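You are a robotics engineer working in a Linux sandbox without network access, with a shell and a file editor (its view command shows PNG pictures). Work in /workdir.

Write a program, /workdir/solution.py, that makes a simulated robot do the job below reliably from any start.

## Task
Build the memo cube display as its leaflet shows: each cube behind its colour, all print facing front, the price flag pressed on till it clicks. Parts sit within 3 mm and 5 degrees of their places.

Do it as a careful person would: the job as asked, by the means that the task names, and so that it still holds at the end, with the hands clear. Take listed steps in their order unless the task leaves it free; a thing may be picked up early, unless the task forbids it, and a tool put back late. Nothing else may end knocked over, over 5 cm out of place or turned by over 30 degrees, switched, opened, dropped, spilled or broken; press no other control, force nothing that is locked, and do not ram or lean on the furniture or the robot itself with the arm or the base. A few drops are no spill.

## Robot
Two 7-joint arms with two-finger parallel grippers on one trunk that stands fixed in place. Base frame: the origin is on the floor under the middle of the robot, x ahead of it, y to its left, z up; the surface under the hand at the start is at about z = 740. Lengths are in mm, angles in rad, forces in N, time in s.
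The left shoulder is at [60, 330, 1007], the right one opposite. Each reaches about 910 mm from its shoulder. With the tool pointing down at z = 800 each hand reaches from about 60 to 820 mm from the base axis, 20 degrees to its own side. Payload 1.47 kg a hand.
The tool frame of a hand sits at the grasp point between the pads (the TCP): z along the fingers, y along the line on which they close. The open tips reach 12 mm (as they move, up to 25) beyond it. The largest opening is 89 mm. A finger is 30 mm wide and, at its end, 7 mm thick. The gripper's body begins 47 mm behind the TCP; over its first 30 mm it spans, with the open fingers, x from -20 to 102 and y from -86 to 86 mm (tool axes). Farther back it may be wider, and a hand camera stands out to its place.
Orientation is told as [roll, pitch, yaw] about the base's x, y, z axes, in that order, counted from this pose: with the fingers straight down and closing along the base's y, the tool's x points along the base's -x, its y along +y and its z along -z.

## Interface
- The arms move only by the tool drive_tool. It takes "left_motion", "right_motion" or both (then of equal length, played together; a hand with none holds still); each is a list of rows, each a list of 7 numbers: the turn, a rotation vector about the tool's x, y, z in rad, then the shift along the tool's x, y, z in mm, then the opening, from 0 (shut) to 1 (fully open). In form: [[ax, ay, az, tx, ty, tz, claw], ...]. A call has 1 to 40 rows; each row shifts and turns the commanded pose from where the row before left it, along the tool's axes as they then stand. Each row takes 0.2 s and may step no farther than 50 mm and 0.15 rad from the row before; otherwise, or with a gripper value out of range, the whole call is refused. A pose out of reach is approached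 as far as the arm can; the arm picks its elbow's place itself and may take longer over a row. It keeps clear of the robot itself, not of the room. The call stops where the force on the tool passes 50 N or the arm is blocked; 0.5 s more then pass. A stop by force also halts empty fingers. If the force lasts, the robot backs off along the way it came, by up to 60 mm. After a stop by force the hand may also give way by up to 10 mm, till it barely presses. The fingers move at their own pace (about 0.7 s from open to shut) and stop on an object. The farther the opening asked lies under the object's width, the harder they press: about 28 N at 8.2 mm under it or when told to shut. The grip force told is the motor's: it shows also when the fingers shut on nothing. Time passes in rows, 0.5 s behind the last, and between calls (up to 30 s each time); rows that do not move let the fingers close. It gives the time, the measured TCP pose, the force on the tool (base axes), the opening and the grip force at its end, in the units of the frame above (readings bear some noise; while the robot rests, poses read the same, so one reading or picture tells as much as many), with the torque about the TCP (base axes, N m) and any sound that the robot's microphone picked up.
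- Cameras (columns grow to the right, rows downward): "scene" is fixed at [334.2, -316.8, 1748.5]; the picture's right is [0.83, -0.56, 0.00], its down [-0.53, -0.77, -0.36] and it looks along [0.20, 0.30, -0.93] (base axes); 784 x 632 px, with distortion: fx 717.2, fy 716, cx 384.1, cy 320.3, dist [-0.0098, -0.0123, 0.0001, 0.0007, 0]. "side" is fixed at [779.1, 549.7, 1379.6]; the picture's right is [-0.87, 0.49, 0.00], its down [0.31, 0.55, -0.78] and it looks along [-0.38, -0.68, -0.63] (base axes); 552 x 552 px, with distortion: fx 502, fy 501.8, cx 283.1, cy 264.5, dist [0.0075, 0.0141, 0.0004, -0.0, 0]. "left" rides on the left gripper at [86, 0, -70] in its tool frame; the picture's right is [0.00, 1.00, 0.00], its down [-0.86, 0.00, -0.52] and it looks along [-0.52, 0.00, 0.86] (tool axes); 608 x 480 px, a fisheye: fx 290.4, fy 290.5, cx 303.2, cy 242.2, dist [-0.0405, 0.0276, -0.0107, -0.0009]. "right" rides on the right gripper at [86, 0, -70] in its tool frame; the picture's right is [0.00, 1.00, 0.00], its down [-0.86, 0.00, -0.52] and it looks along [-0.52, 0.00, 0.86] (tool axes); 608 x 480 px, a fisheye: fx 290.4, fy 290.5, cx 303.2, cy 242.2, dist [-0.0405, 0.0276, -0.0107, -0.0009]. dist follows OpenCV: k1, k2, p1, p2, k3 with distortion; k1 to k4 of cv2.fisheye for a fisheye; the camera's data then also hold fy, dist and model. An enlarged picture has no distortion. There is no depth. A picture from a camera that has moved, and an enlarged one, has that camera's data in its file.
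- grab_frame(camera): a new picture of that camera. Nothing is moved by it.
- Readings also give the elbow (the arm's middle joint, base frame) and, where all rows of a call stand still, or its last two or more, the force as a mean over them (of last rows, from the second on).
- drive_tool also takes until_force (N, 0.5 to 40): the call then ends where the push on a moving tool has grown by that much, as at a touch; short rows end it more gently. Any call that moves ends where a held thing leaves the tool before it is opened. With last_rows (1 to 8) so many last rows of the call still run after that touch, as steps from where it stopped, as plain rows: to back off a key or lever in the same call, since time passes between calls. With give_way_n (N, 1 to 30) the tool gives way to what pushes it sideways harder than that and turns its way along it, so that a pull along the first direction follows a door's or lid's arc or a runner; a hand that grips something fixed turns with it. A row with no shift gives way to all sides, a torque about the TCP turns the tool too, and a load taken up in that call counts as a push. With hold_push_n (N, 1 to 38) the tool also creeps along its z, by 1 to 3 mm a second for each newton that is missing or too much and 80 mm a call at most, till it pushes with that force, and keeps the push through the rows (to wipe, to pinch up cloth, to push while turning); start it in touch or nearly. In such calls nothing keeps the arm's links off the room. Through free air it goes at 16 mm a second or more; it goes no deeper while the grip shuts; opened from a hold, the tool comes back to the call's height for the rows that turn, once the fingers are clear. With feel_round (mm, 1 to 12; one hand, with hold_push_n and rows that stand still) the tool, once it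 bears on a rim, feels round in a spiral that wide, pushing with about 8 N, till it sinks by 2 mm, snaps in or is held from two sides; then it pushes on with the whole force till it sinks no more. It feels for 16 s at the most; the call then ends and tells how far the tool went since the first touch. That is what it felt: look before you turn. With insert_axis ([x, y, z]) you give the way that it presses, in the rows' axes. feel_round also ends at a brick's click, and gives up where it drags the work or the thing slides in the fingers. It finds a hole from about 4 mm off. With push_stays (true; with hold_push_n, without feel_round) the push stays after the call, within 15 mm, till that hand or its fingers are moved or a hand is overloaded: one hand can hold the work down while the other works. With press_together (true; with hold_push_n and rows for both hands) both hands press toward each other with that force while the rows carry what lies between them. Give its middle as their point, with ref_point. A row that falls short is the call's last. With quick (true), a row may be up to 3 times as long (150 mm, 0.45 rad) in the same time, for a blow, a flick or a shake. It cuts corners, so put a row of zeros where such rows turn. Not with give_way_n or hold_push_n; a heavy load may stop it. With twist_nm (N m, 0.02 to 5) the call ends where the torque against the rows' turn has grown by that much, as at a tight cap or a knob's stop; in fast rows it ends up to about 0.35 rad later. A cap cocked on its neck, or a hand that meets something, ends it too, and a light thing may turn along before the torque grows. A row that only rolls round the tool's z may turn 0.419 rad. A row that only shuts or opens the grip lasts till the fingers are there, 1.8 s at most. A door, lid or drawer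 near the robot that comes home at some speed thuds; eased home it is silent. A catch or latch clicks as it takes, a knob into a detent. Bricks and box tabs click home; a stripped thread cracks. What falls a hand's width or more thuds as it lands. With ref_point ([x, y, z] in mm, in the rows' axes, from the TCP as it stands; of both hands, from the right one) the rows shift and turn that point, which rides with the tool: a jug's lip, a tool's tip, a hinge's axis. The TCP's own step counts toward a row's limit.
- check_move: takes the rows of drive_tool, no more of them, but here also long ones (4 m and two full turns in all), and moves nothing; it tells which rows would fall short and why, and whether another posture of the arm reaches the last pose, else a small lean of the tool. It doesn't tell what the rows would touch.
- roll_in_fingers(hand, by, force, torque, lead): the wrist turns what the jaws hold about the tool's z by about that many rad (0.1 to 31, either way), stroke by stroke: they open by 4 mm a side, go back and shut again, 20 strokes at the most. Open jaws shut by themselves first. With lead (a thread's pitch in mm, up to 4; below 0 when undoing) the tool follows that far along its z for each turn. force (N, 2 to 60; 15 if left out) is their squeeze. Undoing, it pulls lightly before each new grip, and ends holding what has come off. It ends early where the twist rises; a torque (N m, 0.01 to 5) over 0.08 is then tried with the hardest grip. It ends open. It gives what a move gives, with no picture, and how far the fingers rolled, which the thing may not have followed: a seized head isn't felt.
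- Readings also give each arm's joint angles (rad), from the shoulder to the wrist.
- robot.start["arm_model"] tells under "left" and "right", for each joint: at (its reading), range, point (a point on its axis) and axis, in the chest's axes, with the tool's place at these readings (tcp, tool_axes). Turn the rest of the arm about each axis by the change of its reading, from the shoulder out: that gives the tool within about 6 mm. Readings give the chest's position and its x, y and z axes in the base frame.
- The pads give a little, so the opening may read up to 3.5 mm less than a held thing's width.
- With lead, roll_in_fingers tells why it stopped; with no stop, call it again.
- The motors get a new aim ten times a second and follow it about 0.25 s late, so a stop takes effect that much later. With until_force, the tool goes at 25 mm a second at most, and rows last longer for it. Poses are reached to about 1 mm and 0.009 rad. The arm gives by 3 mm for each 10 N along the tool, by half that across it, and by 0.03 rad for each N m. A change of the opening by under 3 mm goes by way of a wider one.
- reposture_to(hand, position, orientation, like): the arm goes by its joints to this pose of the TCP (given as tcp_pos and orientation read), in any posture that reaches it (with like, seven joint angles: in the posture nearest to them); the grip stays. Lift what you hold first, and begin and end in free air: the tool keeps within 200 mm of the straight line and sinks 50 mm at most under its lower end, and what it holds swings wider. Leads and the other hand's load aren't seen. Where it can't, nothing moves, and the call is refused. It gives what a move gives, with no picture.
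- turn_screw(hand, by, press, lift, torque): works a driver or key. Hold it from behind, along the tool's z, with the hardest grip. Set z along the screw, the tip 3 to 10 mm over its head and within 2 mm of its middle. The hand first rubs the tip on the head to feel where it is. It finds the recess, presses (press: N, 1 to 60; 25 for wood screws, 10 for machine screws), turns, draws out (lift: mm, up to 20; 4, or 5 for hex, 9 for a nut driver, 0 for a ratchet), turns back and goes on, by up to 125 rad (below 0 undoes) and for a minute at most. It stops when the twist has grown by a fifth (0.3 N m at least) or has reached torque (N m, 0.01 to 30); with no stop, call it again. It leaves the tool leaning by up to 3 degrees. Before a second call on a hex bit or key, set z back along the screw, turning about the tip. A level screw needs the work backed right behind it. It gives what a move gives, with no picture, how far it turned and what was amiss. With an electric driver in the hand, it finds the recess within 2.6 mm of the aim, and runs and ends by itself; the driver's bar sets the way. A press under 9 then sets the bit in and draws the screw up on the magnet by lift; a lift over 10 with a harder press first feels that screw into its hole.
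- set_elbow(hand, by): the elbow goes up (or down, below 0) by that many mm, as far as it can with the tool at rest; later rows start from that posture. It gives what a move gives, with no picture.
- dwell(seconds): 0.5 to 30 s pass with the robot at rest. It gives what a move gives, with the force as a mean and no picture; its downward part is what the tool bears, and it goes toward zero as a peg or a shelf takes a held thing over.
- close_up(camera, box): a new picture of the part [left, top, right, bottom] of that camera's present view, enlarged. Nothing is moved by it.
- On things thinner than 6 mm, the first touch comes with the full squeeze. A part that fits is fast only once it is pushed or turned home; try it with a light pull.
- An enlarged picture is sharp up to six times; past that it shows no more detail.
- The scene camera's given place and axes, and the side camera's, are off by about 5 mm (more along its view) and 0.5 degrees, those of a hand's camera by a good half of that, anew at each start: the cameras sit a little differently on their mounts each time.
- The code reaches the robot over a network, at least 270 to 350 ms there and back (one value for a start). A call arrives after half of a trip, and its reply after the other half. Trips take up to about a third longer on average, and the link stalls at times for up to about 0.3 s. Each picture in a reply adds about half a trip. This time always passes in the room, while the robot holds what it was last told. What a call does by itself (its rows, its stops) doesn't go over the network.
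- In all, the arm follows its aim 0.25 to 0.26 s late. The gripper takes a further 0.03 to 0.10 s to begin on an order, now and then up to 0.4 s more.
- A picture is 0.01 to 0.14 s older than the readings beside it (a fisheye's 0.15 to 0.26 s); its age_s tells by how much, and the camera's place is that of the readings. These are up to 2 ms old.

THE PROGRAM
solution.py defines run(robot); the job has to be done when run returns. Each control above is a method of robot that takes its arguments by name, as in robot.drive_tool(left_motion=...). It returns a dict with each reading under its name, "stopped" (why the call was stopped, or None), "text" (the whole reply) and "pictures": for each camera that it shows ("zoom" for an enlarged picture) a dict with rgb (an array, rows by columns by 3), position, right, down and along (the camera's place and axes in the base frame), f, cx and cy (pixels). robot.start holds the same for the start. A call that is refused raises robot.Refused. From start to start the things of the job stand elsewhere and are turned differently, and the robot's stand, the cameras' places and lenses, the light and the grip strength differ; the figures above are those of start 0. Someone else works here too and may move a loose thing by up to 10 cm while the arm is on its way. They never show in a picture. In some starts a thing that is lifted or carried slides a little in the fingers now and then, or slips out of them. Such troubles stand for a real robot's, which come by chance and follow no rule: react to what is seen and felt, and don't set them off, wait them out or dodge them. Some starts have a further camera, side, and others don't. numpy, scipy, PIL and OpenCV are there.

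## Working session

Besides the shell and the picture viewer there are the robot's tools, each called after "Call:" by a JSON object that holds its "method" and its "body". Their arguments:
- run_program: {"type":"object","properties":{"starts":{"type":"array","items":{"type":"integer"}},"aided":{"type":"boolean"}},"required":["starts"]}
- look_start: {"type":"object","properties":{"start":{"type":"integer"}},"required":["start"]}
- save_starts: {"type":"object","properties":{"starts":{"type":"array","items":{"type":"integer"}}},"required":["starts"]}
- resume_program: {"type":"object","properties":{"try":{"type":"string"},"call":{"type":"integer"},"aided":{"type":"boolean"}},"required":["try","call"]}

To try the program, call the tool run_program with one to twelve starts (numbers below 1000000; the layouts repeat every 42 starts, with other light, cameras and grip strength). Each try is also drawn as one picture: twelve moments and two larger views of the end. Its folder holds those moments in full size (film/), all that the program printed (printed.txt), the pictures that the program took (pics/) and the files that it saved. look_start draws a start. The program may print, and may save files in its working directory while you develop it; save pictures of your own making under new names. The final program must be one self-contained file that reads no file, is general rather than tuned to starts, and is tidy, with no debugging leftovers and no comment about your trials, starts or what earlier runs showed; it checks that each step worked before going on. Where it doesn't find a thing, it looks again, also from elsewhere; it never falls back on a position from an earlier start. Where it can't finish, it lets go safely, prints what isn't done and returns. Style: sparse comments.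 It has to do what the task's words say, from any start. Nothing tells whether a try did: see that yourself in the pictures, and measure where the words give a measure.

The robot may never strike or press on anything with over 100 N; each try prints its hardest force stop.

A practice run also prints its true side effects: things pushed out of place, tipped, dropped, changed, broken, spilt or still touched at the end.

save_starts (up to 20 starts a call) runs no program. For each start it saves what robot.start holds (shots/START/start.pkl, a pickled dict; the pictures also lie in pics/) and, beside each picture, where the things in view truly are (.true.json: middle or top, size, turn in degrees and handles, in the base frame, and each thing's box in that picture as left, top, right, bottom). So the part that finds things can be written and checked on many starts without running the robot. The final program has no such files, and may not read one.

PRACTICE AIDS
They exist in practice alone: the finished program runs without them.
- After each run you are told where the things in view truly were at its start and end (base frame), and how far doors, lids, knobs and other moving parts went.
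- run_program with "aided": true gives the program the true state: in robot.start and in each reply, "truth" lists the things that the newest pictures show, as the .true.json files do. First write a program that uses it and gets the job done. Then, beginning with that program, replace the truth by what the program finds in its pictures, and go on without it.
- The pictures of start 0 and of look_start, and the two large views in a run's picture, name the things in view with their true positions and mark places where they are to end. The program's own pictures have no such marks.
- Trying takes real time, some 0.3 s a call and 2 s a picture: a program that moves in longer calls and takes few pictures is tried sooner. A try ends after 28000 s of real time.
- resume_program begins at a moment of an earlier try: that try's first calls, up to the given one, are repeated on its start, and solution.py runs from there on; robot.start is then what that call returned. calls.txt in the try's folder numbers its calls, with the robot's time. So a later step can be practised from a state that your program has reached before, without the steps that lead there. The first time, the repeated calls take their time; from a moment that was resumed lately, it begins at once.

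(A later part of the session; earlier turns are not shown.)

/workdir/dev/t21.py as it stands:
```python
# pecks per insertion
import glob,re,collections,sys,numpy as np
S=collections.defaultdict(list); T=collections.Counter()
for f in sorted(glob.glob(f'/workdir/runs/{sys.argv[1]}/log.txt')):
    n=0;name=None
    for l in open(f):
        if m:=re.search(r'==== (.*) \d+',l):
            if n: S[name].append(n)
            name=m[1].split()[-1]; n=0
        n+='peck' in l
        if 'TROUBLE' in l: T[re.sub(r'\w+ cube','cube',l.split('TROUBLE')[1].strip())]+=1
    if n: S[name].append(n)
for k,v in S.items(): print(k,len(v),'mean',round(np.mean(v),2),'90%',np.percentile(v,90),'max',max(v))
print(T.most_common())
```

```bash
cd /workdir; python3 dev/t21.py '030_*'; grep -B7 -A8 "did not get to" runs/030_start166/log.txt | cut -c1-260; echo; grep -B10 -A3 "met something" runs/030_start174/log.txt | cut -c1-200; echo;  dev/lg 030_start180 170 | sed -n '/==== yellow/,/==== blue/p' | awk '!/peck/ || /peck \(0, 0\)|peck \(0.8, 0\)|peck \(-0.8, 0\)/' | cut -c1-150 | head -30
```

```text
divider 36 mean 3.17 90% 3.0 max 6
fence 12 mean 2.33 90% 3.0 max 4
cube 48 mean 3.38 90% 3.3000000000000043 max 16
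header 12 mean 3.08 90% 3.0 max 4
flag 12 mean 1.17 90% 1.0 max 3
[('the cube has moved', 3), ('the divider slipped out of the fingers', 2), ('the cube slipped out of the fingers', 2), ('the base is not where it was', 1), ('the right hand did not get to [529.  28. 910.]', 1), ('the left hand met something', 1), ('the cube did not go in', 1), ('the fence rests on a wall', 1)]
[473]   at l [ 300.  520. 1080.] -2.71 [-0.45 -0.6  -0.16  2.25 -0.09  1.48 -2.52]
[474]   elbow 119 [ 0.25  0.51  0.51  1.59 -0.27  1.11 -2.22]
[475]   at r [ 300. -520. 1080.] -2.57 [-0.42 -0.58 -0.18  2.23 -0.09  1.49 -2.51]
[477] spot base 0.9 err [0.0, -0.4, 2.4] -0 tilt 0
[477] TROUBLE the base is not where it was
[477] carry 880
[478] travel short right [529.  28. 910.] ((39.83261559543934), (0.08299308724205033)) -2.38 [ 0.25  0.47  0.52  1.56 -0.28  1.1  -2.21] stopped in row 17 (right hand): the arm was blocked; the commanded pose is now the measured one
[478] TROUBLE the right hand did not get to [529.  28. 910.]
[478] carry 815
[479] travel short right [529.  28. 910.] ((36.46968060493081), (0.06807319451486997)) -2.33 [ 0.23  0.47  0.52  1.57 -0.27  1.11 -2.22] None
[480] travel short right [529.  28. 910.] ((24.751283796371496), (0.04542737140043017)) -2.33 [ 0.23  0.53  0.52  1.62 -0.26  1.1  -2.23] None
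[481] travel short right [529.  28. 910.] ((11.421950042450254), (0.023962130569350832)) -2.34 [ 0.24  0.52  0.52  1.6  -0.27  1.12 -2.22] None
[482]   at r [529.  28. 910.] -2.34 [ 0.24  0.5   0.52  1.6  -0.27  1.11 -2.21]
[482] post 1.3 [ 530.  328. 1027.] -1.57 27
[483]   at l [ 530.  328. 1027.] 1.36 [-0.7   0.02  0.5   1.88  0.44  1.36  1.25]
[484] base right 0.63 0.83 [0.07 0.08 0.05] [ 0.   -0.04  0.01]

[306]   at l [606.  68. 945.] -1.94 [-2.27 -0.54  2.57  1.46  0.3   1.23 -2.06]
[309]   at l [388. 274. 945.] -2.21 [-2.33  0.54  2.55  2.53 -0.32  1.09 -1.88]
[311] facing pink cube [0.11 0.1  0.47 0.11]
[311] inspect pink cube 0.76 err [-0.1, 1.4, -0.2] 0 tilt 0
[312] options [((0.6), 'l', [0.0, 0.0, 51.0], (50.6)), ((1.5), 'l', [0.0, 0.0, 57.0], (50.6)), ((1.6), 'r', [0.0, 0.0, 51.0], (50.6))]
[313]   elbow -91 [-2.48  0.49  2.69  2.53 -0.23  1.07 -1.96]
[314]   at l [498. 170. 876.] -1.93 [-2.22 -0.12  2.57  2.19  0.07  0.86 -2.03]
[315] check 1.0 [-0.15  0.24 -0.05] [0.54 0.41 0.27]
[317]   settle [ 0.47 -0.93 -0.87] [-5.7  1.3  1.5]
[318]   settle [ 0.42 -0.34 -0.57] [3.4 3.6 1.5]
[319] TROUBLE the left hand met something
[322]   at l [ 300.  520. 1080.] -2.62 [-2.68  0.89  2.45  2.21 -0.53  1.68 -2.02]
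[324]   unwound left [ 0.46 -0.89 -0.69  2.21 -0.53  1.68 -2.02]
[324] ==== pink cube 572

[197] ==== yellow cube 358
[204] facing yellow cube [0.1  0.09 0.44 0.1 ]
[204] inspect yellow cube 0.91 err [0.5, 0.5, -0.2] 0 tilt 0
[205] options [((0.6), 'l', [0.0, 0.0, 51.0], (50.6)), ((1.5), 'l', [0.0, 0.0, 57.0], (50.6)), ((2.8), 'l', [0.0, 0.0, 62.0], (50.6))]
[207] check 0.98 [-0.16 -0.07  0.5 ] [ 0.13  0.27 -0.01]
[212] check 0.83 [ 0.02 -0.2  -0.1 ] [ 0.11 -0.28  0.04]
[213] grip 50.8 27.4 [ 0.2 -0.2  0.6] [-0.02  0.51 -1.3 ] [-0.11  0.11  0.06]
[214] carry 880
[216] base left 0.92 0.91 [ 0.26 -0.18  0.74] [-0.02 -0.    0.04]
[217] in hand 0.99 [ 0.55 -0.16 -0.39] [ 0.28 -0.9   0.17] err [-0.8, 0.1, -0.5] -0 tilt 0
[223]   peck (0, 0) [[-0.2, -0.2, 26.7], [-0.2, -0.6, 26.7]] False [ 0.67  0.06 -0.  ] miss [ 0.2 -0.2 -0.6] [0. 0. 0.]
[225]   peck (0, 0) [[-0.7, 0.2, 17.6], [-0.7, -0.2, 17.6]] False [ 0.54 -0.48 -1.5 ] miss [ 0.7  0.2 -0.2] [ 0.  -0.2 -0.2]
[227]   peck (0, 0) [[0.6, 0.3, 3.2], [0.6, 0.2, 3.0]] True [-0.16 -0.69  1.4 ] miss [-0.6  0.3  0.2] [ 0.  -0.2 -0.2]
[229]   peck (0.8, 0) [[-1.3, 0.4, 3.2], [-1.3, 0.2, 3.0]] True [ 1.04 -0.53  0.1 ] miss [0.5 0.4 0.2] [ 0.  -0.2 -0.2]
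[231]   peck (-0.8, 0) [[0.6, 0.5, 3.0], [0.6, 0.3, 2.6]] True [0.16 0.69 0.9 ] miss [0.2 0.5 0.3] [ 0.  -0.2 -0.2]
[247] TROUBLE the yellow cube did not go in
[247] carry 815
[249] base left 0.93 0.91 [-1.74 -0.09  0.24] [ 0.04  0.02 -0.08]
[250] in hand 0.99 [ 0.05  0.19 -2.56] [ 0.03 -0.34 -0.04] err [-0.7, 0.5, -0.4] 0 tilt 1
[257]   peck (0, 0) [[-0.2, -0.6, 26.7], [-0.2, -0.7, 26.6]] False [-0.71 -0.56 -0.6 ] miss [ 0.2 -0.6 -0.7] [0. 0. 0.]
[259]   peck (0, 0) [[-0.9, -0.5, 17.1], [-0.9, -0.6, 16.9]] False [ 0.47  0.77 -1.6 ] miss [ 0.9 -0.5 -0.6] [ 0.  -0.4 -0.4]
[261]   peck (0, 0) [[0.8, -0.4, 0.0], [0.8, -0.4, -0.5]] True [-1.15 -0.61  1.3 ] miss [-0.8 -0.4 -0.4] [ 0.  -0.4 -0.4]
[264] base left 0.95 0.94 [-0.05  0.39  0.01] [0.05 0.05 0.02]
[264] placed 0.98 [ 1.2  -0.52 -0.99] [ 0.33 -2.02 -0.07] err [0.5, 0.9, -0.6] -0 tilt 0
[264] ==== blue cube 481
```

```bash
cd /workdir && ls && cat dev/build.sh && wc -l src/*.py && ls runs | tail -8
```

```text
dev
out
pics
runs
shots
solution.py
src
src_old1
src_old2
src_old3
src_old4
src_old5
src_old6
src_old7
src_old8
start0
#!/bin/bash
# build.sh [extra]: joins the parts for practice; build.sh final: without the practice lines
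cd /workdir; cat src/[0-9]*.py dev/dbg.py > dev/sol.py
if [ "$1" == final ]; then cat src/[0-9]*.py | grep -vE '^\s*(for view in (views|wides): )?(dbg|dump)\(' > solution.py; else cat dev/sol.py $@ > solution.py; fi
python3 -m py_compile solution.py; rm -rf __pycache__
   250 src/10_geom.py
   278 src/20_view.py
   207 src/30_find.py
   282 src/40_rig.py
   157 src/50_ways.py
   304 src/60_bench.py
   533 src/70_job.py
  2011 total
030_start177
030_start178
030_start179
030_start180
030_start181
030_start182
030_start183
030_start184
```

```bash
cd /workdir && cat src/70_job.py
```

```text
# ---------------------------------------------------------------- handling the parts

class Hands(Bench):
    """Picks parts up, turns them upright and sets them down."""

    def crowding(self, tool, width, things, unknown=True):
        """A penalty for how near the hand comes to the other things."""
        hand = hand_shape(round(width))
        points = apply(tool, np.vstack([hand.skin, hand.points[::2]]))
        away, least = points[:, 2] - TABLE + 5, 9.0
        for shape, T in things:
            local = apply(inv(T), points)
            near = ((local > shape.low - 9) & (local < shape.high + 9)).all(1)
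            if near.any():
                away[near] = np.minimum(away[near], shape.depths(local[near]).min(1) + 1)
                least = min(least, hand.depths(apply(inv(tool) @ T, shape.points)).min())
        low = points[points[:, 2] < 900]
        doubt = np.clip(7 - self.space.room(low), 0, 9) if unknown and len(low) else 0
        return (np.sum(np.clip(9 - away, 0, 9) ** 3 / 400 + 3 * (away < 0.5)) + np.sum(doubt ** 3 / 600)
                + 40 * np.clip(2 - least, 0, 4))

    def choose(self, shape, T, goal=None, giver=None):
        """The best way to take the part from T, or from the giver, (and to the goal): its cost, the arm and the grip."""
        arms, things, options = (self.left, self.right), self.known(), []
        if not stands(shape, T):
            things = things + self.holders()
        if giver:
            arms, things = [self.other(giver)], [(hand_shape(round(giver.width)), giver.pose)]
        for arm, grip in itertools.product(arms, top_grips(shape) + side_grips(shape)):
            direct = grip.side is UP and goal is not None
            tools = [T @ grip.hold] + ([goal @ grip.hold] if direct else [])
            slant = np.arccos(np.clip([(T[:3, :3] @ grip.side)[2], -tools[0][2, 2]], -1, 1))
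            if slant.max() > 0.95 or direct and abs(grip.hold[1, 1]) < 0.9:
                continue
            if min(arm.spare_reach(raised(tool, 50)) for tool in tools) > 3:
                cost = grip.cost + sum(map(arm.strain, tools)) + (arm is not self.nearest(T[:3, 3])) + 20 * slant[0] ** 2
                cost += self.crowding(tools[0] @ shift(z=-6 * by_edges(shape, grip)), grip.width + 10, things)
                gaps = [apart(tools[0], tool) for tool in self.missed]
                cost += sum(35 * np.exp(-(angle / 0.5) ** 2) for distance, angle in gaps if distance < 40)
                if direct:
                    cost += self.crowding(raised(tools[1], 20 * (shape is FENCE)), grip.width + 8, self.display()[1:], False)
                options.append((cost, arm, grip))
        options.sort(key=lambda option: option[0])
        dbg('options', [(round(c, 1), a.side[0], g.hold[:3, 3].round().tolist(), g.width) for c, a, g in options[:3]])
        return options[0] if options else (np.inf, None, None)

    def take(self, arm, shape, T, grip, others):
        """Comes to the part from the grip's side and shuts the fingers on it."""
        arm.opening, edges = grip.width + 10, by_edges(shape, grip)
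        arm.travel(arm.within_reach(shift(*T[:3, :3] @ grip.side * 85) @ T @ grip.hold))
        T = self.check(arm, shape, T, others)
        T = level(T) if stands(shape, T) and shape not in HOLDERS else T
        tool, out = T @ grip.hold, T[:3, :3] @ grip.side
        over = shift(*out * (((shape.corners - grip.hold[:3, 3]) @ grip.side).max() + 36)) @ tool
        arm.feel(over, 5.0)
        arm.settle(over, [(0, 0, 20)])
        # The tips go forward as the fingers shut; at a plate's edges they are to end on what it lies on.
        advance = fingertip(grip.width) - fingertip(arm.opening)
        way = out @ (tool - arm.pose)[:3, 3] - (advance + 2) * edges
        if arm.feel(shift(*out * way) @ arm.aim, 1.5 if edges else 3.0, 3.0 + 3 * edges):
            dbg('touched', delta(tool, arm.pose), arm.reading('ft_force'))
            arm.line(shift(*out * (advance - 0.5 * edges)) @ arm.aim)
        self.check(arm, shape, T, others)
        arm.grip(max(0.0, grip.width - 12))
        dbg('grip', arm.width, arm.reading('grasp_force'), arm.reading('ft_force'), delta(tool, arm.pose))
        if abs(arm.width - grip.width + 0.3) > 1.5 + grip.width / 20:
            arm.grip(grip.width + 10)
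            raise Trouble(f'the {shape.name} is not in the fingers')
        arm.load, arm.held, arm.span = shape, inv(grip.hold), grip.width
        arm.held[[0, 2], 3] = (inv(arm.pose) @ T)[[0, 2], 3]

    def pick(self, arm, shape, T, grip):
        if arm is None:
            raise Trouble(f'no hand can take the {shape.name}')
        if stands(shape, T):
            self.origins.append((shape, T))
        self.missed.append(T @ grip.hold)
        self.take(self.use(arm), shape, T, grip, self.known())
        self.missed.clear()
        arm.line(shift(*T[:3, :3] @ grip.side * 25) @ arm.aim, 5.0)

    def hand_over(self, giver, goal):
        """Turns upright what one hand holds from the side and takes it from above with the other; gives that hand."""
        shape, hold = giver.load, inv(giver.held)
        start = tool_at((450, giver.sign * 120, 1060), PI)
        giver.travel(start, start[2, 3])
        stops = [start, shift(450, 0, 1040) @ turn(-giver.sign * PI / 2) @ tool_at((0, 0, 0), PI)]
        try:
            giver.through(stops[1:])
            upright = turn(z=-giver.sign * PI / 2 - np.arctan2(*hold[1::-1, 2])) @ hold
            joint = giver.reading('joint angles')[6]
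            roll = giver.sign * (joint - wrap(joint - giver.sign * yaw_of(inv(stops[1]) @ upright)))
            stops += [stops[1] @ turn(z=roll * share) for share in (0.5, 1)]
            giver.through(stops[2:])
            T = giver.carried
            _, taker, grip = self.choose(shape, T, goal, giver)
            if taker is None:
                raise Trouble(f'the {shape.name} cannot be handed over')
            views, taker.opening = [], 0.0
            for aside in (130, 0):
                taker.travel(shift(0, -giver.sign * aside, 85) @ T @ grip.hold)
                views.append(self.rig.zoom(taker.side, apply(T, shape.corners), 20))
            frame = T @ shift(*apply(hold, (0, 0, 20)))
            for span in ((8, 8, 8, 0, 0, 0), (0, 0, 0, 15, 8, 8), (4, 4, 4, 0, 0, 0)):
                T = search(shape, T, views, span, frame=frame)
            T, _ = fit(shape, T, views, (3, 3, 3, 4, 4, 4), frame=frame)
            dbg('shown', round(_, 2), delta(giver.carried, T), err(self.rig, shape, T))
            for view in views: dump(view, 'shown', shape, T)
            self.take(taker, shape, T, grip, [])
            giver.load = None
            giver.grip(giver.span + 12)
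            giver.line(giver.aim @ shift(z=-90), 15.0)
        finally:
            taker = self.other(giver)
            if taker.load:
                taker.line(raised(taker.aim, 70))
                taker.travel(shift(y=taker.sign * 260) @ taker.aim)
            else:
                taker.park()
            giver.through([shift(y=giver.sign * 90) @ T for T in stops[::-1]])
        return self.use(taker)

    def release(self, arm):
        arm.load = None
        arm.grip(arm.span + 8)
        arm.line(raised(arm.aim, 70), 20.0)

    def clearance(self, points):
        """How far each point lies from the known things and the holders."""
        return np.min([shape.depths(apply(inv(T), points)).min(1) for shape, T in self.known() + self.holders()], 0)

    def free_spot(self, shape, T, hold):
        """A place on the table with room for the part and for the hand that holds it so."""
        spots = grid(range(330, 640, 15), range(-330, 330, 15), [TABLE]).reshape(-1, 3)
        room = np.minimum(FreeSpace([self.rig.look('scene')], []).room(spots), self.clearance(spots + 5 * UP))
        tools = [raised(resting(shape, T, spot) @ hold, 60) for spot in spots]
        reach = np.array([min(arm.spare_reach(tool) for arm in (self.left, self.right)) for tool in tools])
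        merit = np.minimum(room, shape.radius + 45) + np.minimum(reach, 30) - norm(spots - self.base[:3, 3]) / 50
        return spots[np.argmax(merit)]

    def way_out(self, shape, T):
        """The shift along the table that brings a part to where it can be taken, if there is one."""
        outline, options = apply(T, shape.points[::3]), [(np.inf, None)]
        for yaw, length in itertools.product(np.arange(16) * PI / 8, (50, 85, 120)):
            way = apply(turn(z=yaw), (length, 0, 0))
            swept = np.vstack([outline + way * share + 2 * UP for share in np.linspace(0.1, 1, 10)])
            end = (outline + way) * (1, 1, 0) + (TABLE + 5) * UP
            room = np.minimum(self.clearance(end), self.space.room(end))
            cost = 300 * np.clip(-self.clearance(swept), 0, 5).mean() + np.clip(40 - room, 0, 40).mean() + length / 30
            if cost < 30:
                options.append((cost + min(self.choose(shape, shift(*way) @ T)[0], 300) / 10, way))
        dbg('way out', min(options, key=lambda option: option[0]))
        return min(options, key=lambda option: option[0])[1]

    def drag(self, shape, T, way):
        """Draws a part along, with the shut fingertips pressed on it."""
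        face = apply(T, shape.skin[shape.skin_normals @ T[2, :3] > 0.5])
        arm, things, options = self.use(self.nearest(face[0])), self.known() + self.holders(), []
        for point, yaw in itertools.product(face[::1 + len(face) // 12], np.arange(8) * PI / 4):
            tool = tool_at(point + fingertip(0) * UP, yaw)
            cost = sum(self.crowding(shift(*way * share + 6 * UP) @ tool, 0, things) for share in (0, 0.3, 0.7))
            aside = norm(point - face.mean(0) - 8 * unit(way)) / shape.radius
            options.append((cost + arm.strain(tool) + 20 * aside, tool))
        cost, tool = min(options, key=lambda option: option[0])
        dbg('drag', round(cost, 1), tool[:3, 3].round())
        self.drops[shape].append(face.mean(0) + way / 2)
        arm.opening = 0.0
        arm.travel(arm.within_reach(raised(tool, 60)))
        arm.feel(raised(tool, 15), 5.0)
        arm.line(raised(tool, -5), 2.0, until_force=3)
        arm.follow(arm.path(arm.aim, shift(*way) @ arm.aim, 3.0), hold_push_n=5)
        dbg('dragged', arm.pose[:3, 3].round(), arm.reading('ft_force'), tail(self.rig))
        arm.line(raised(arm.aim, 60))

    def set_down(self, arm, T):
        """Lowers what the arm holds to T, till it touches, and lets go."""
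        self.carry(arm, raised(T, 25))
        arm.line(raised(arm.aim, -32), 2.0, until_force=4)
        self.release(arm)

    def put_away(self, arm, back):
        """Frees the hand: an upright part may go back to where it stood, any other goes onto the table."""
        shape, T = arm.load, arm.carried
        origin = dict(self.origins).get(shape)
        if back and T[2, 2] > 0.9 and origin is not None:
            self.set_down(self.use(arm), origin)
            self.note(shape, origin)
        else:
            T = resting(shape, T, self.free_spot(shape, T, inv(arm.held)))
            self.drops[shape].append(apply(T, shape.middle))
            self.set_down(self.use(arm), T)

    def carry(self, arm, goal):
        """Takes the held part to the goal, just over what stands on the way."""
        shape, start, floor = arm.load, arm.aim @ arm.held, TABLE + 75
        stops = np.array([(min(T[0, 3], x), T[1, 3], floor) for T in (start, goal) for x in (540, np.inf)])
        way = np.linspace(stops[:, None], stops, 8).reshape(-1, 3)
        for other, T in self.known():
            skin = apply(T, other.skin)
            if norm(skin[:, None, :2] - way[:, :2]).min() < shape.radius + 30:
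                floor = max(floor, skin[:, 2].max() + 14)
        if self.space.room(way).min() < 30:
            floor = max(floor, TABLE + 140)
        dbg('carry', round(floor))
        tool = goal @ inv(arm.held)
        hanging = tool[2, 3] - apply(goal, shape.corners)[:, 2].min()
        arm.travel(arm.within_reach(tool), 0 if apart(start, goal)[0] < 70 else floor + hanging)

    def relay(self, shape, T):
        """Stands a cube on a free spot, label up, from which it can be taken to its bay."""
        _, arm, grip = self.choose(shape, T)
        self.overview()
        spot = self.free_spot(shape, T, grip.hold if arm else DOWN)
        dbg('relay', spot)
        self.pick(arm, shape, T, grip)
        if grip.side is not UP:
            arm = self.hand_over(arm, None)
        T = resting(shape, arm.carried, spot)
        self.set_down(arm, T)
        self.note(shape, T)


# ---------------------------------------------------------------- the job

class Job(Hands):
    """Fits the parts into the base."""

    snaps = 0

    def sight(self, arm, watcher, needed=0.4):
        """Measures the base and how the part lies in the hand now; gives the views of the base."""
        shape, T, others, slack = arm.load, arm.carried, self.display(), np.full(6, 0.01)
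        of_base = self.views_of_base(arm, watcher, shape, T, needed)
        frame, views = T @ shift(*apply(inv(arm.held), (0, 0, 15))), [] if shape is FLAG else of_base[1:]
        if shape is FLAG:
            slack[::2] = 0.15, 4, 1
        elif views or is_cube(shape):
            slack[::2] = 4
        if shape is not HEADER:
            slack[1::2] = 1, 0.5, 1
            views = [self.rig.zoom(arm.side, apply(T, shape.corners), 8), *views]
            T = search(shape, T, views[:1], (0, 1.4, 0, 0, 0, 0.7), frame=frame)
        T, support = measure_held(shape, T, views, others, slack, frame)
        dbg('in hand', round(support, 2), delta(arm.carried, T), err(self.rig, shape, T))
        for view in views: dump(view, 'held', shape, T)
        if support < (0.4 if shape in HOLDERS else 0.6):
            raise Trouble(f'the {shape.name} is not seen in the hand')
        arm.held = inv(arm.pose) @ T
        return of_base

    def insert(self, arm, goal):
        """Takes the part through its gates, lifting it and trying beside where it meets a rim."""
        shape, held = arm.load, arm.held
        side, half = -1 if shape is DIVIDER else np.sign(held[0, 0]), shape.high[0]
        ends = np.array([(side * half, 0, 0), (-side * half, 0, 0)])

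        def tool(inward, lead_y, trail_y, lead_z, trail_z):
            slant = np.array([0, trail_z - lead_z, lead_y - trail_y]) * side / (2 * half)
            return goal @ pose((-side * inward, (lead_y + trail_y) / 2, (lead_z + trail_z) / 2), slant) @ inv(held)

        first = tool(GATES[shape][0].inward, 0, 0, *np.add(GATES[shape][0].before, 2))
        arm.feel(first, 5.0)
        arm.settle(first, apply(held, ends[:1]))
        fix, clear = arm.aim @ inv(first), 0.0
        offset, drift, miss = np.zeros((3, 3))
        for gate in GATES[shape]:
            last, way = gate.after[0] < 0, unit(gate.ways[0])
            for steps in PECKS:
                if not last and norm(arm.reading('ft_force')[:2]) < 2:
                    drift += 0.6 * (miss if np.abs(miss).max() > WIDE else way * (way @ miss))
                aside = offset + np.dot(steps, gate.ways) + gate.inward * ALONG
                start, end = (fix @ tool(*aside - drift, *z) for z in (gate.before, gate.after))
                start = at_least(start, clear)
                arm.follow([at_least(arm.aim, start[2, 3]), start, start])
                count = int(np.subtract(gate.before, gate.after).max() / (2 if gate.before[0] > 15 > gate.after[1] else 1))
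                stopped = arm.drive([between(start, end, (i + 1) / count) for i in range(count)], until_force=gate.force)
                along, across, heights = (apply(inv(goal) @ arm.carried, ends) - ends).T
                miss = np.array([-side * along.mean(), *across]) - aside
                dbg('  peck', steps, (apply(inv(goal) @ arm.carried, ends) - ends).round(1).tolist(), bool(stopped), arm.reading('ft_force') @ goal[:3, :3], 'miss', miss.round(1), drift.round(1))
                free = not stopped and arm.reading('ft_force')[2] < 2
                if free and heights.max() < -3:
                    raise Trouble(f'the {shape.name} met no seat')
                if (free and not last or (heights < gate.passed).all()) and (last or np.abs(miss).max() < WIDE):
                    offset, clear = aside - gate.inward * ALONG, 0.0
                    break
                clear = arm.pose[2, 3] + 2
            else:
                raise Trouble(f'the {shape.name} did not go in')

    def click(self, arm, goal, force):
        """Presses the flag on, holding it over its place against the arm's give, till it snaps."""
        place = arm.pose
        for _ in range(16):
            if self.rig.snaps > self.snaps or arm.reading('ft_force')[2] > force:
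                break
            arm.line(shift(*(place - arm.pose)[:2, 3], -2.5) @ arm.aim)
            dbg('  click', (inv(goal) @ arm.carried)[:3, 3].round(1), (arm.aim - arm.pose)[:3, 3].round(1), arm.reading('ft_force') @ goal[:3, :3])
            if (inv(goal) @ arm.carried)[2, 3] < -5 and arm.reading('ft_force')[2] < 3:
                raise Trouble('the price flag missed the tab')
        arm.line(raised(place, arm.pose[2, 3] - place[2, 3]))

    def board_in(self, views, shape, others=()):
        """The pose of the header board, which may lean in its slot."""
        board = self.base @ SEATS[HEADER]
        others = [*(thing for thing in self.display() if thing[0] is not HEADER), *others]
        tries = [search(shape, board, views, (2, 0, 0, 5, 0, 0), others)]
        tries += [board @ turn(lean) for lean in (-0.035, 0, 0.035)]
        T, support = best_fit(fit(shape, T, views, (1, 0.5, 0.5, 4, 0.3, 0.5), others) for T in tries)
        dbg('board', round(support, 2), delta(board, T))
        for view in views: dump(view, 'board', HEADER, T)
        if support < 0.36:
            raise Trouble('the header board is not seen in its slot')
        return T

    def straighten(self, arm, watcher):
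        """Lets go of the flag with the board upright, and takes hold again while it leans."""
        lean = 0.0
        for attempt in range(4):
            tool = self.base @ shift(y=-lean) @ SEATS[FLAG] @ inv(arm.held)
            if attempt:
                arm.opening = 26.0
                arm.line(raised(tool, 60))
                arm.feel(raised(tool, 8), 4.0)
                arm.grip(0.0)
            arm.settle(raised(tool, arm.pose[2, 3] - tool[2, 3]), [(0, 0, 0)])
            self.release(arm)
            board = self.board_in(self.views_of_base(arm, watcher, FLAG, self.base @ SEATS[FLAG]), SIGN)
            off = apply(inv(self.base) @ board, (0, 0, HEADER_TOP + 32))[1] - HEADER_Y
            dbg('lean', round(off, 1))
            if abs(off) < 1.8:
                break
            lean += 0.7 * np.sign(off)

    def press(self, arm, point, yaw):
        """Presses on a spot with the shut fingers."""
        tool = min((tool_at(point, yaw + d) @ shift(z=-fingertip(0)) for d in (0, PI)), key=arm.strain)
        arm.opening = 0.0
        arm.travel(raised(tool, 32), tool[2, 3] + 60)
        arm.line(raised(tool, -3), 2.0, until_force=8)
        dbg('press', round(arm.pose[2, 3] - tool[2, 3], 1), arm.reading('ft_force'))
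        arm.line(raised(arm.aim, 60))

    def confirm_facing(self, arm, views):
        T = facing(arm.load, arm.carried, views, self.display(), 0.13)
        if apart(T, arm.carried)[1] > 1:
            arm.held = inv(arm.pose) @ T
            raise Trouble(f'the {arm.load.name} faces the wrong way')

    def fit_fence(self, arm, watcher, views):
        self.order = patch_colours(arm.carried, views[1:] or views, self.display()) or self.order
        self.insert(arm, self.base @ SEATS[FENCE])
        self.sight(arm, watcher)
        ends = apply(inv(self.base @ SEATS[FENCE]) @ arm.carried, [(-113, 0, 0), (113, 0, 0)])
        dbg('ends', ends.round(1).tolist())
        if ends[:, 2].max() > 22.5:
            raise Trouble('the fence rests on a wall')

    def fit_flag(self, arm, views):
        goal = self.board_in(views, HEADER, [(FLAG, arm.carried)]) @ shift(TAB_X, 0, HEADER_TOP)
        self.snaps = self.rig.snaps
        self.insert(arm, goal)
        for force in (30, 40):
            self.click(arm, goal, force)
            if self.rig.snaps > self.snaps:
                return
        if (inv(goal) @ arm.carried)[2, 3] > 2:
            raise Trouble('the price flag did not click')
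        print('the price flag is down on its tab, but no click was heard')

    def carry_in(self, arm, seat):
        """Brings the held part over its seat, measures both and fits it in; gives the hand that watched."""
        shape, watcher, needed = arm.load, None, 0.6
        above = seat @ shift(z=GATES[shape][0].before[0] + (40 if shape is FENCE else 24))
        for _ in range(4):
            try:
                if watcher and apart(arm.carried, self.base @ above)[1] > 1:
                    watcher.park()
                    watcher = None
                self.carry(arm, self.base @ above)
                watcher = watcher or (None if is_cube(shape) else self.post(arm))
                try:
                    views = self.sight(arm, watcher, needed)
                except Trouble:
                    watcher = None
                    self.spot_base()
                    needed = 0.4
                    raise
                if shape in (DIVIDER, FENCE) and views[1:]:
                    self.confirm_facing(arm, views[1:])
                if shape is FENCE:
                    self.fit_fence(arm, watcher, views)
                elif shape is FLAG:
                    self.fit_flag(arm, views)
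                else:
                    self.insert(arm, self.base @ seat)
                return watcher
            except Trouble as trouble:
                if not arm.load:
                    raise
                print(trouble)
                dbg('TROUBLE', trouble)
        raise Trouble(f'the {shape.name} is put back')

    def seated(self, shape, seat, T):
        distance, angle = apart(self.base @ seat @ shift(*shape.middle), T @ shift(*shape.middle))
        return distance < 3.2 and angle < 0.07

    def fetch(self, shape, seat, drops_first):
        """Finds a part and gets it upright into a hand; gives that hand, or None if the part is in its seat."""
        for attempt in range(6):
            T = self.find(shape, drops_first)
            self.forget(T)
            if shape is not FLAG and self.seated(shape, seat, T):
                return None
            cost, arm, grip = self.choose(shape, T, self.base @ seat)
            limit = 200 if stands(shape, T) else 60
            cramped = cost > limit and not holder(shape, T) and self.choose(shape, T)[0] > limit
            way = self.way_out(shape, T) if cramped else None
            drops_first = way is not None
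            if way is not None:
                self.drag(shape, T, way)
            elif is_cube(shape) and (cost > 30 + 60 * attempt or grip.side is not UP):
                self.relay(shape, T)
            else:
                self.pick(arm, shape, T, grip)
                return arm if grip.side is UP else self.hand_over(arm, self.base @ seat)
        raise Trouble(f'the {shape.name} could not be taken')

    def mount(self, arm, seat):
        """Fits the held part into its seat and sees that it sits there."""
        shape = arm.load
        watcher = self.carry_in(arm, seat)
        if shape is FLAG:
            try:
                self.straighten(arm, watcher)
            except Trouble as trouble:
                print('the header board may lean:', trouble)
            return
        self.release(arm)
        self.drops[shape].append(apply(self.base @ seat, shape.middle))
        if shape is FENCE:
            self.press(arm, apply(self.base @ seat, (BAYS[1], 0, 24)), yaw_of(self.base))
        views = self.views_of_base(arm, watcher, shape, self.base @ seat)
        tries = [search(shape, raised(self.base @ seat, up), views, (0, 0, 8, 4, 8, 0), self.display()) for up in (4, 18)]
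        fits = [fit(shape, U, views, (1, 1, 3, 3, 3, 1), self.display()) for U in (self.base @ seat, *tries)]
        T, support = max(fits, key=lambda found: found[1] + 0.06 * self.seated(shape, seat, found[0]))
        dbg('placed', round(support, 2), delta(self.base @ seat, T), err(self.rig, shape, T))
        for view in views: dump(view, 'after', shape, T)
        if support < 0.43 or not self.seated(shape, seat, T):
            self.perched = T
            raise Trouble(f'the {shape.name} does not sit right')
        self.drops[shape].pop()

    def read_fence(self):
        """Looks at the mounted fence from the front for the order of its colours."""
        T = self.base @ SEATS[FENCE]
        for aside, arm in itertools.product((0, 0.5, -0.5), (self.left, self.right)):
            tool = arm.watching(T[:3, 3], yaw_of(T) + PI / 2 + aside, 1.0, 280)
            with contextlib.suppress(Trouble):
                self.use(arm).travel(arm.within_reach(at_least(tool, HIGH - 15)))
                self.order = patch_colours(T, [self.rig.zoom(arm.side, apply(T, FENCE.corners))], self.display()[:-1])
            if self.order:
                return
        raise Trouble('the colours on the fence were not read')

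    def recover(self):
        """Frees and parks both hands."""
        self.loose = [thing for thing in self.loose if stands(*thing)]
        for arm in (self.left, self.right):
            with contextlib.suppress(Trouble):
                arm.line(at_least(arm.aim, HIGH - 40), 20.0)
        for back, arm in itertools.product((True, False), (self.left, self.right)):
            with contextlib.suppress(Trouble):
                if arm.load:
                    self.put_away(arm, back)
        for arm in (self.left, self.right, self.left):
            with contextlib.suppress(Trouble):
                arm.park()

    def step(self, shape, seat):
        for attempt in range(7):
            try:
                dbg('====', shape.name, round(self.rig.readings['time_s']))
                if arm := self.fetch(shape, seat, drops_first=attempt > 0):
                    self.mount(arm, seat)
                self.add(shape, seat)
                return
            except Trouble as trouble:
                print(trouble)
                dbg('TROUBLE', trouble)
                if isinstance(trouble, Astray):
                    self.drops[shape].append(trouble.spot)
                self.recover()
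                if isinstance(trouble, Hopeless):
                    break
        raise Trouble(f'the {shape.name} is not in place')

    def begin(self):
        for _ in range(4):
            try:
                return self.prepare()
            except Trouble as trouble:
                print(trouble)
                self.recover()
        raise Trouble('the base is not to be found')

    def build(self):
        self.begin()
        for x in (-PITCH, 0, PITCH):
            self.step(DIVIDER, pose((x, np.mean(SLOT_Y), SLOT_FLOOR), (0, 0, -PI / 2)))
        self.step(FENCE, SEATS[FENCE])
        if self.order is None:
            self.read_fence()
        for colour, x in zip(self.order, BAYS):
            self.step(CUBES[colour], shift(x, (FENCE_Y + 1.5 + BACK_Y) / 2, FLOOR))
        self.step(HEADER, SEATS[HEADER])
        self.step(FLAG, SEATS[FLAG])

    def undone(self):
        self.loose = []
        return [shape.name for shape in PARTS for _ in range(self.missing(shape))]


def run(robot):
    job = Job(Rig(robot))
    try:
        job.build()
    except Trouble as trouble:
        print(f'Not finished: {trouble}. Not fitted: {", ".join(job.undone())}.')
    finally:
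        job.recover()
```

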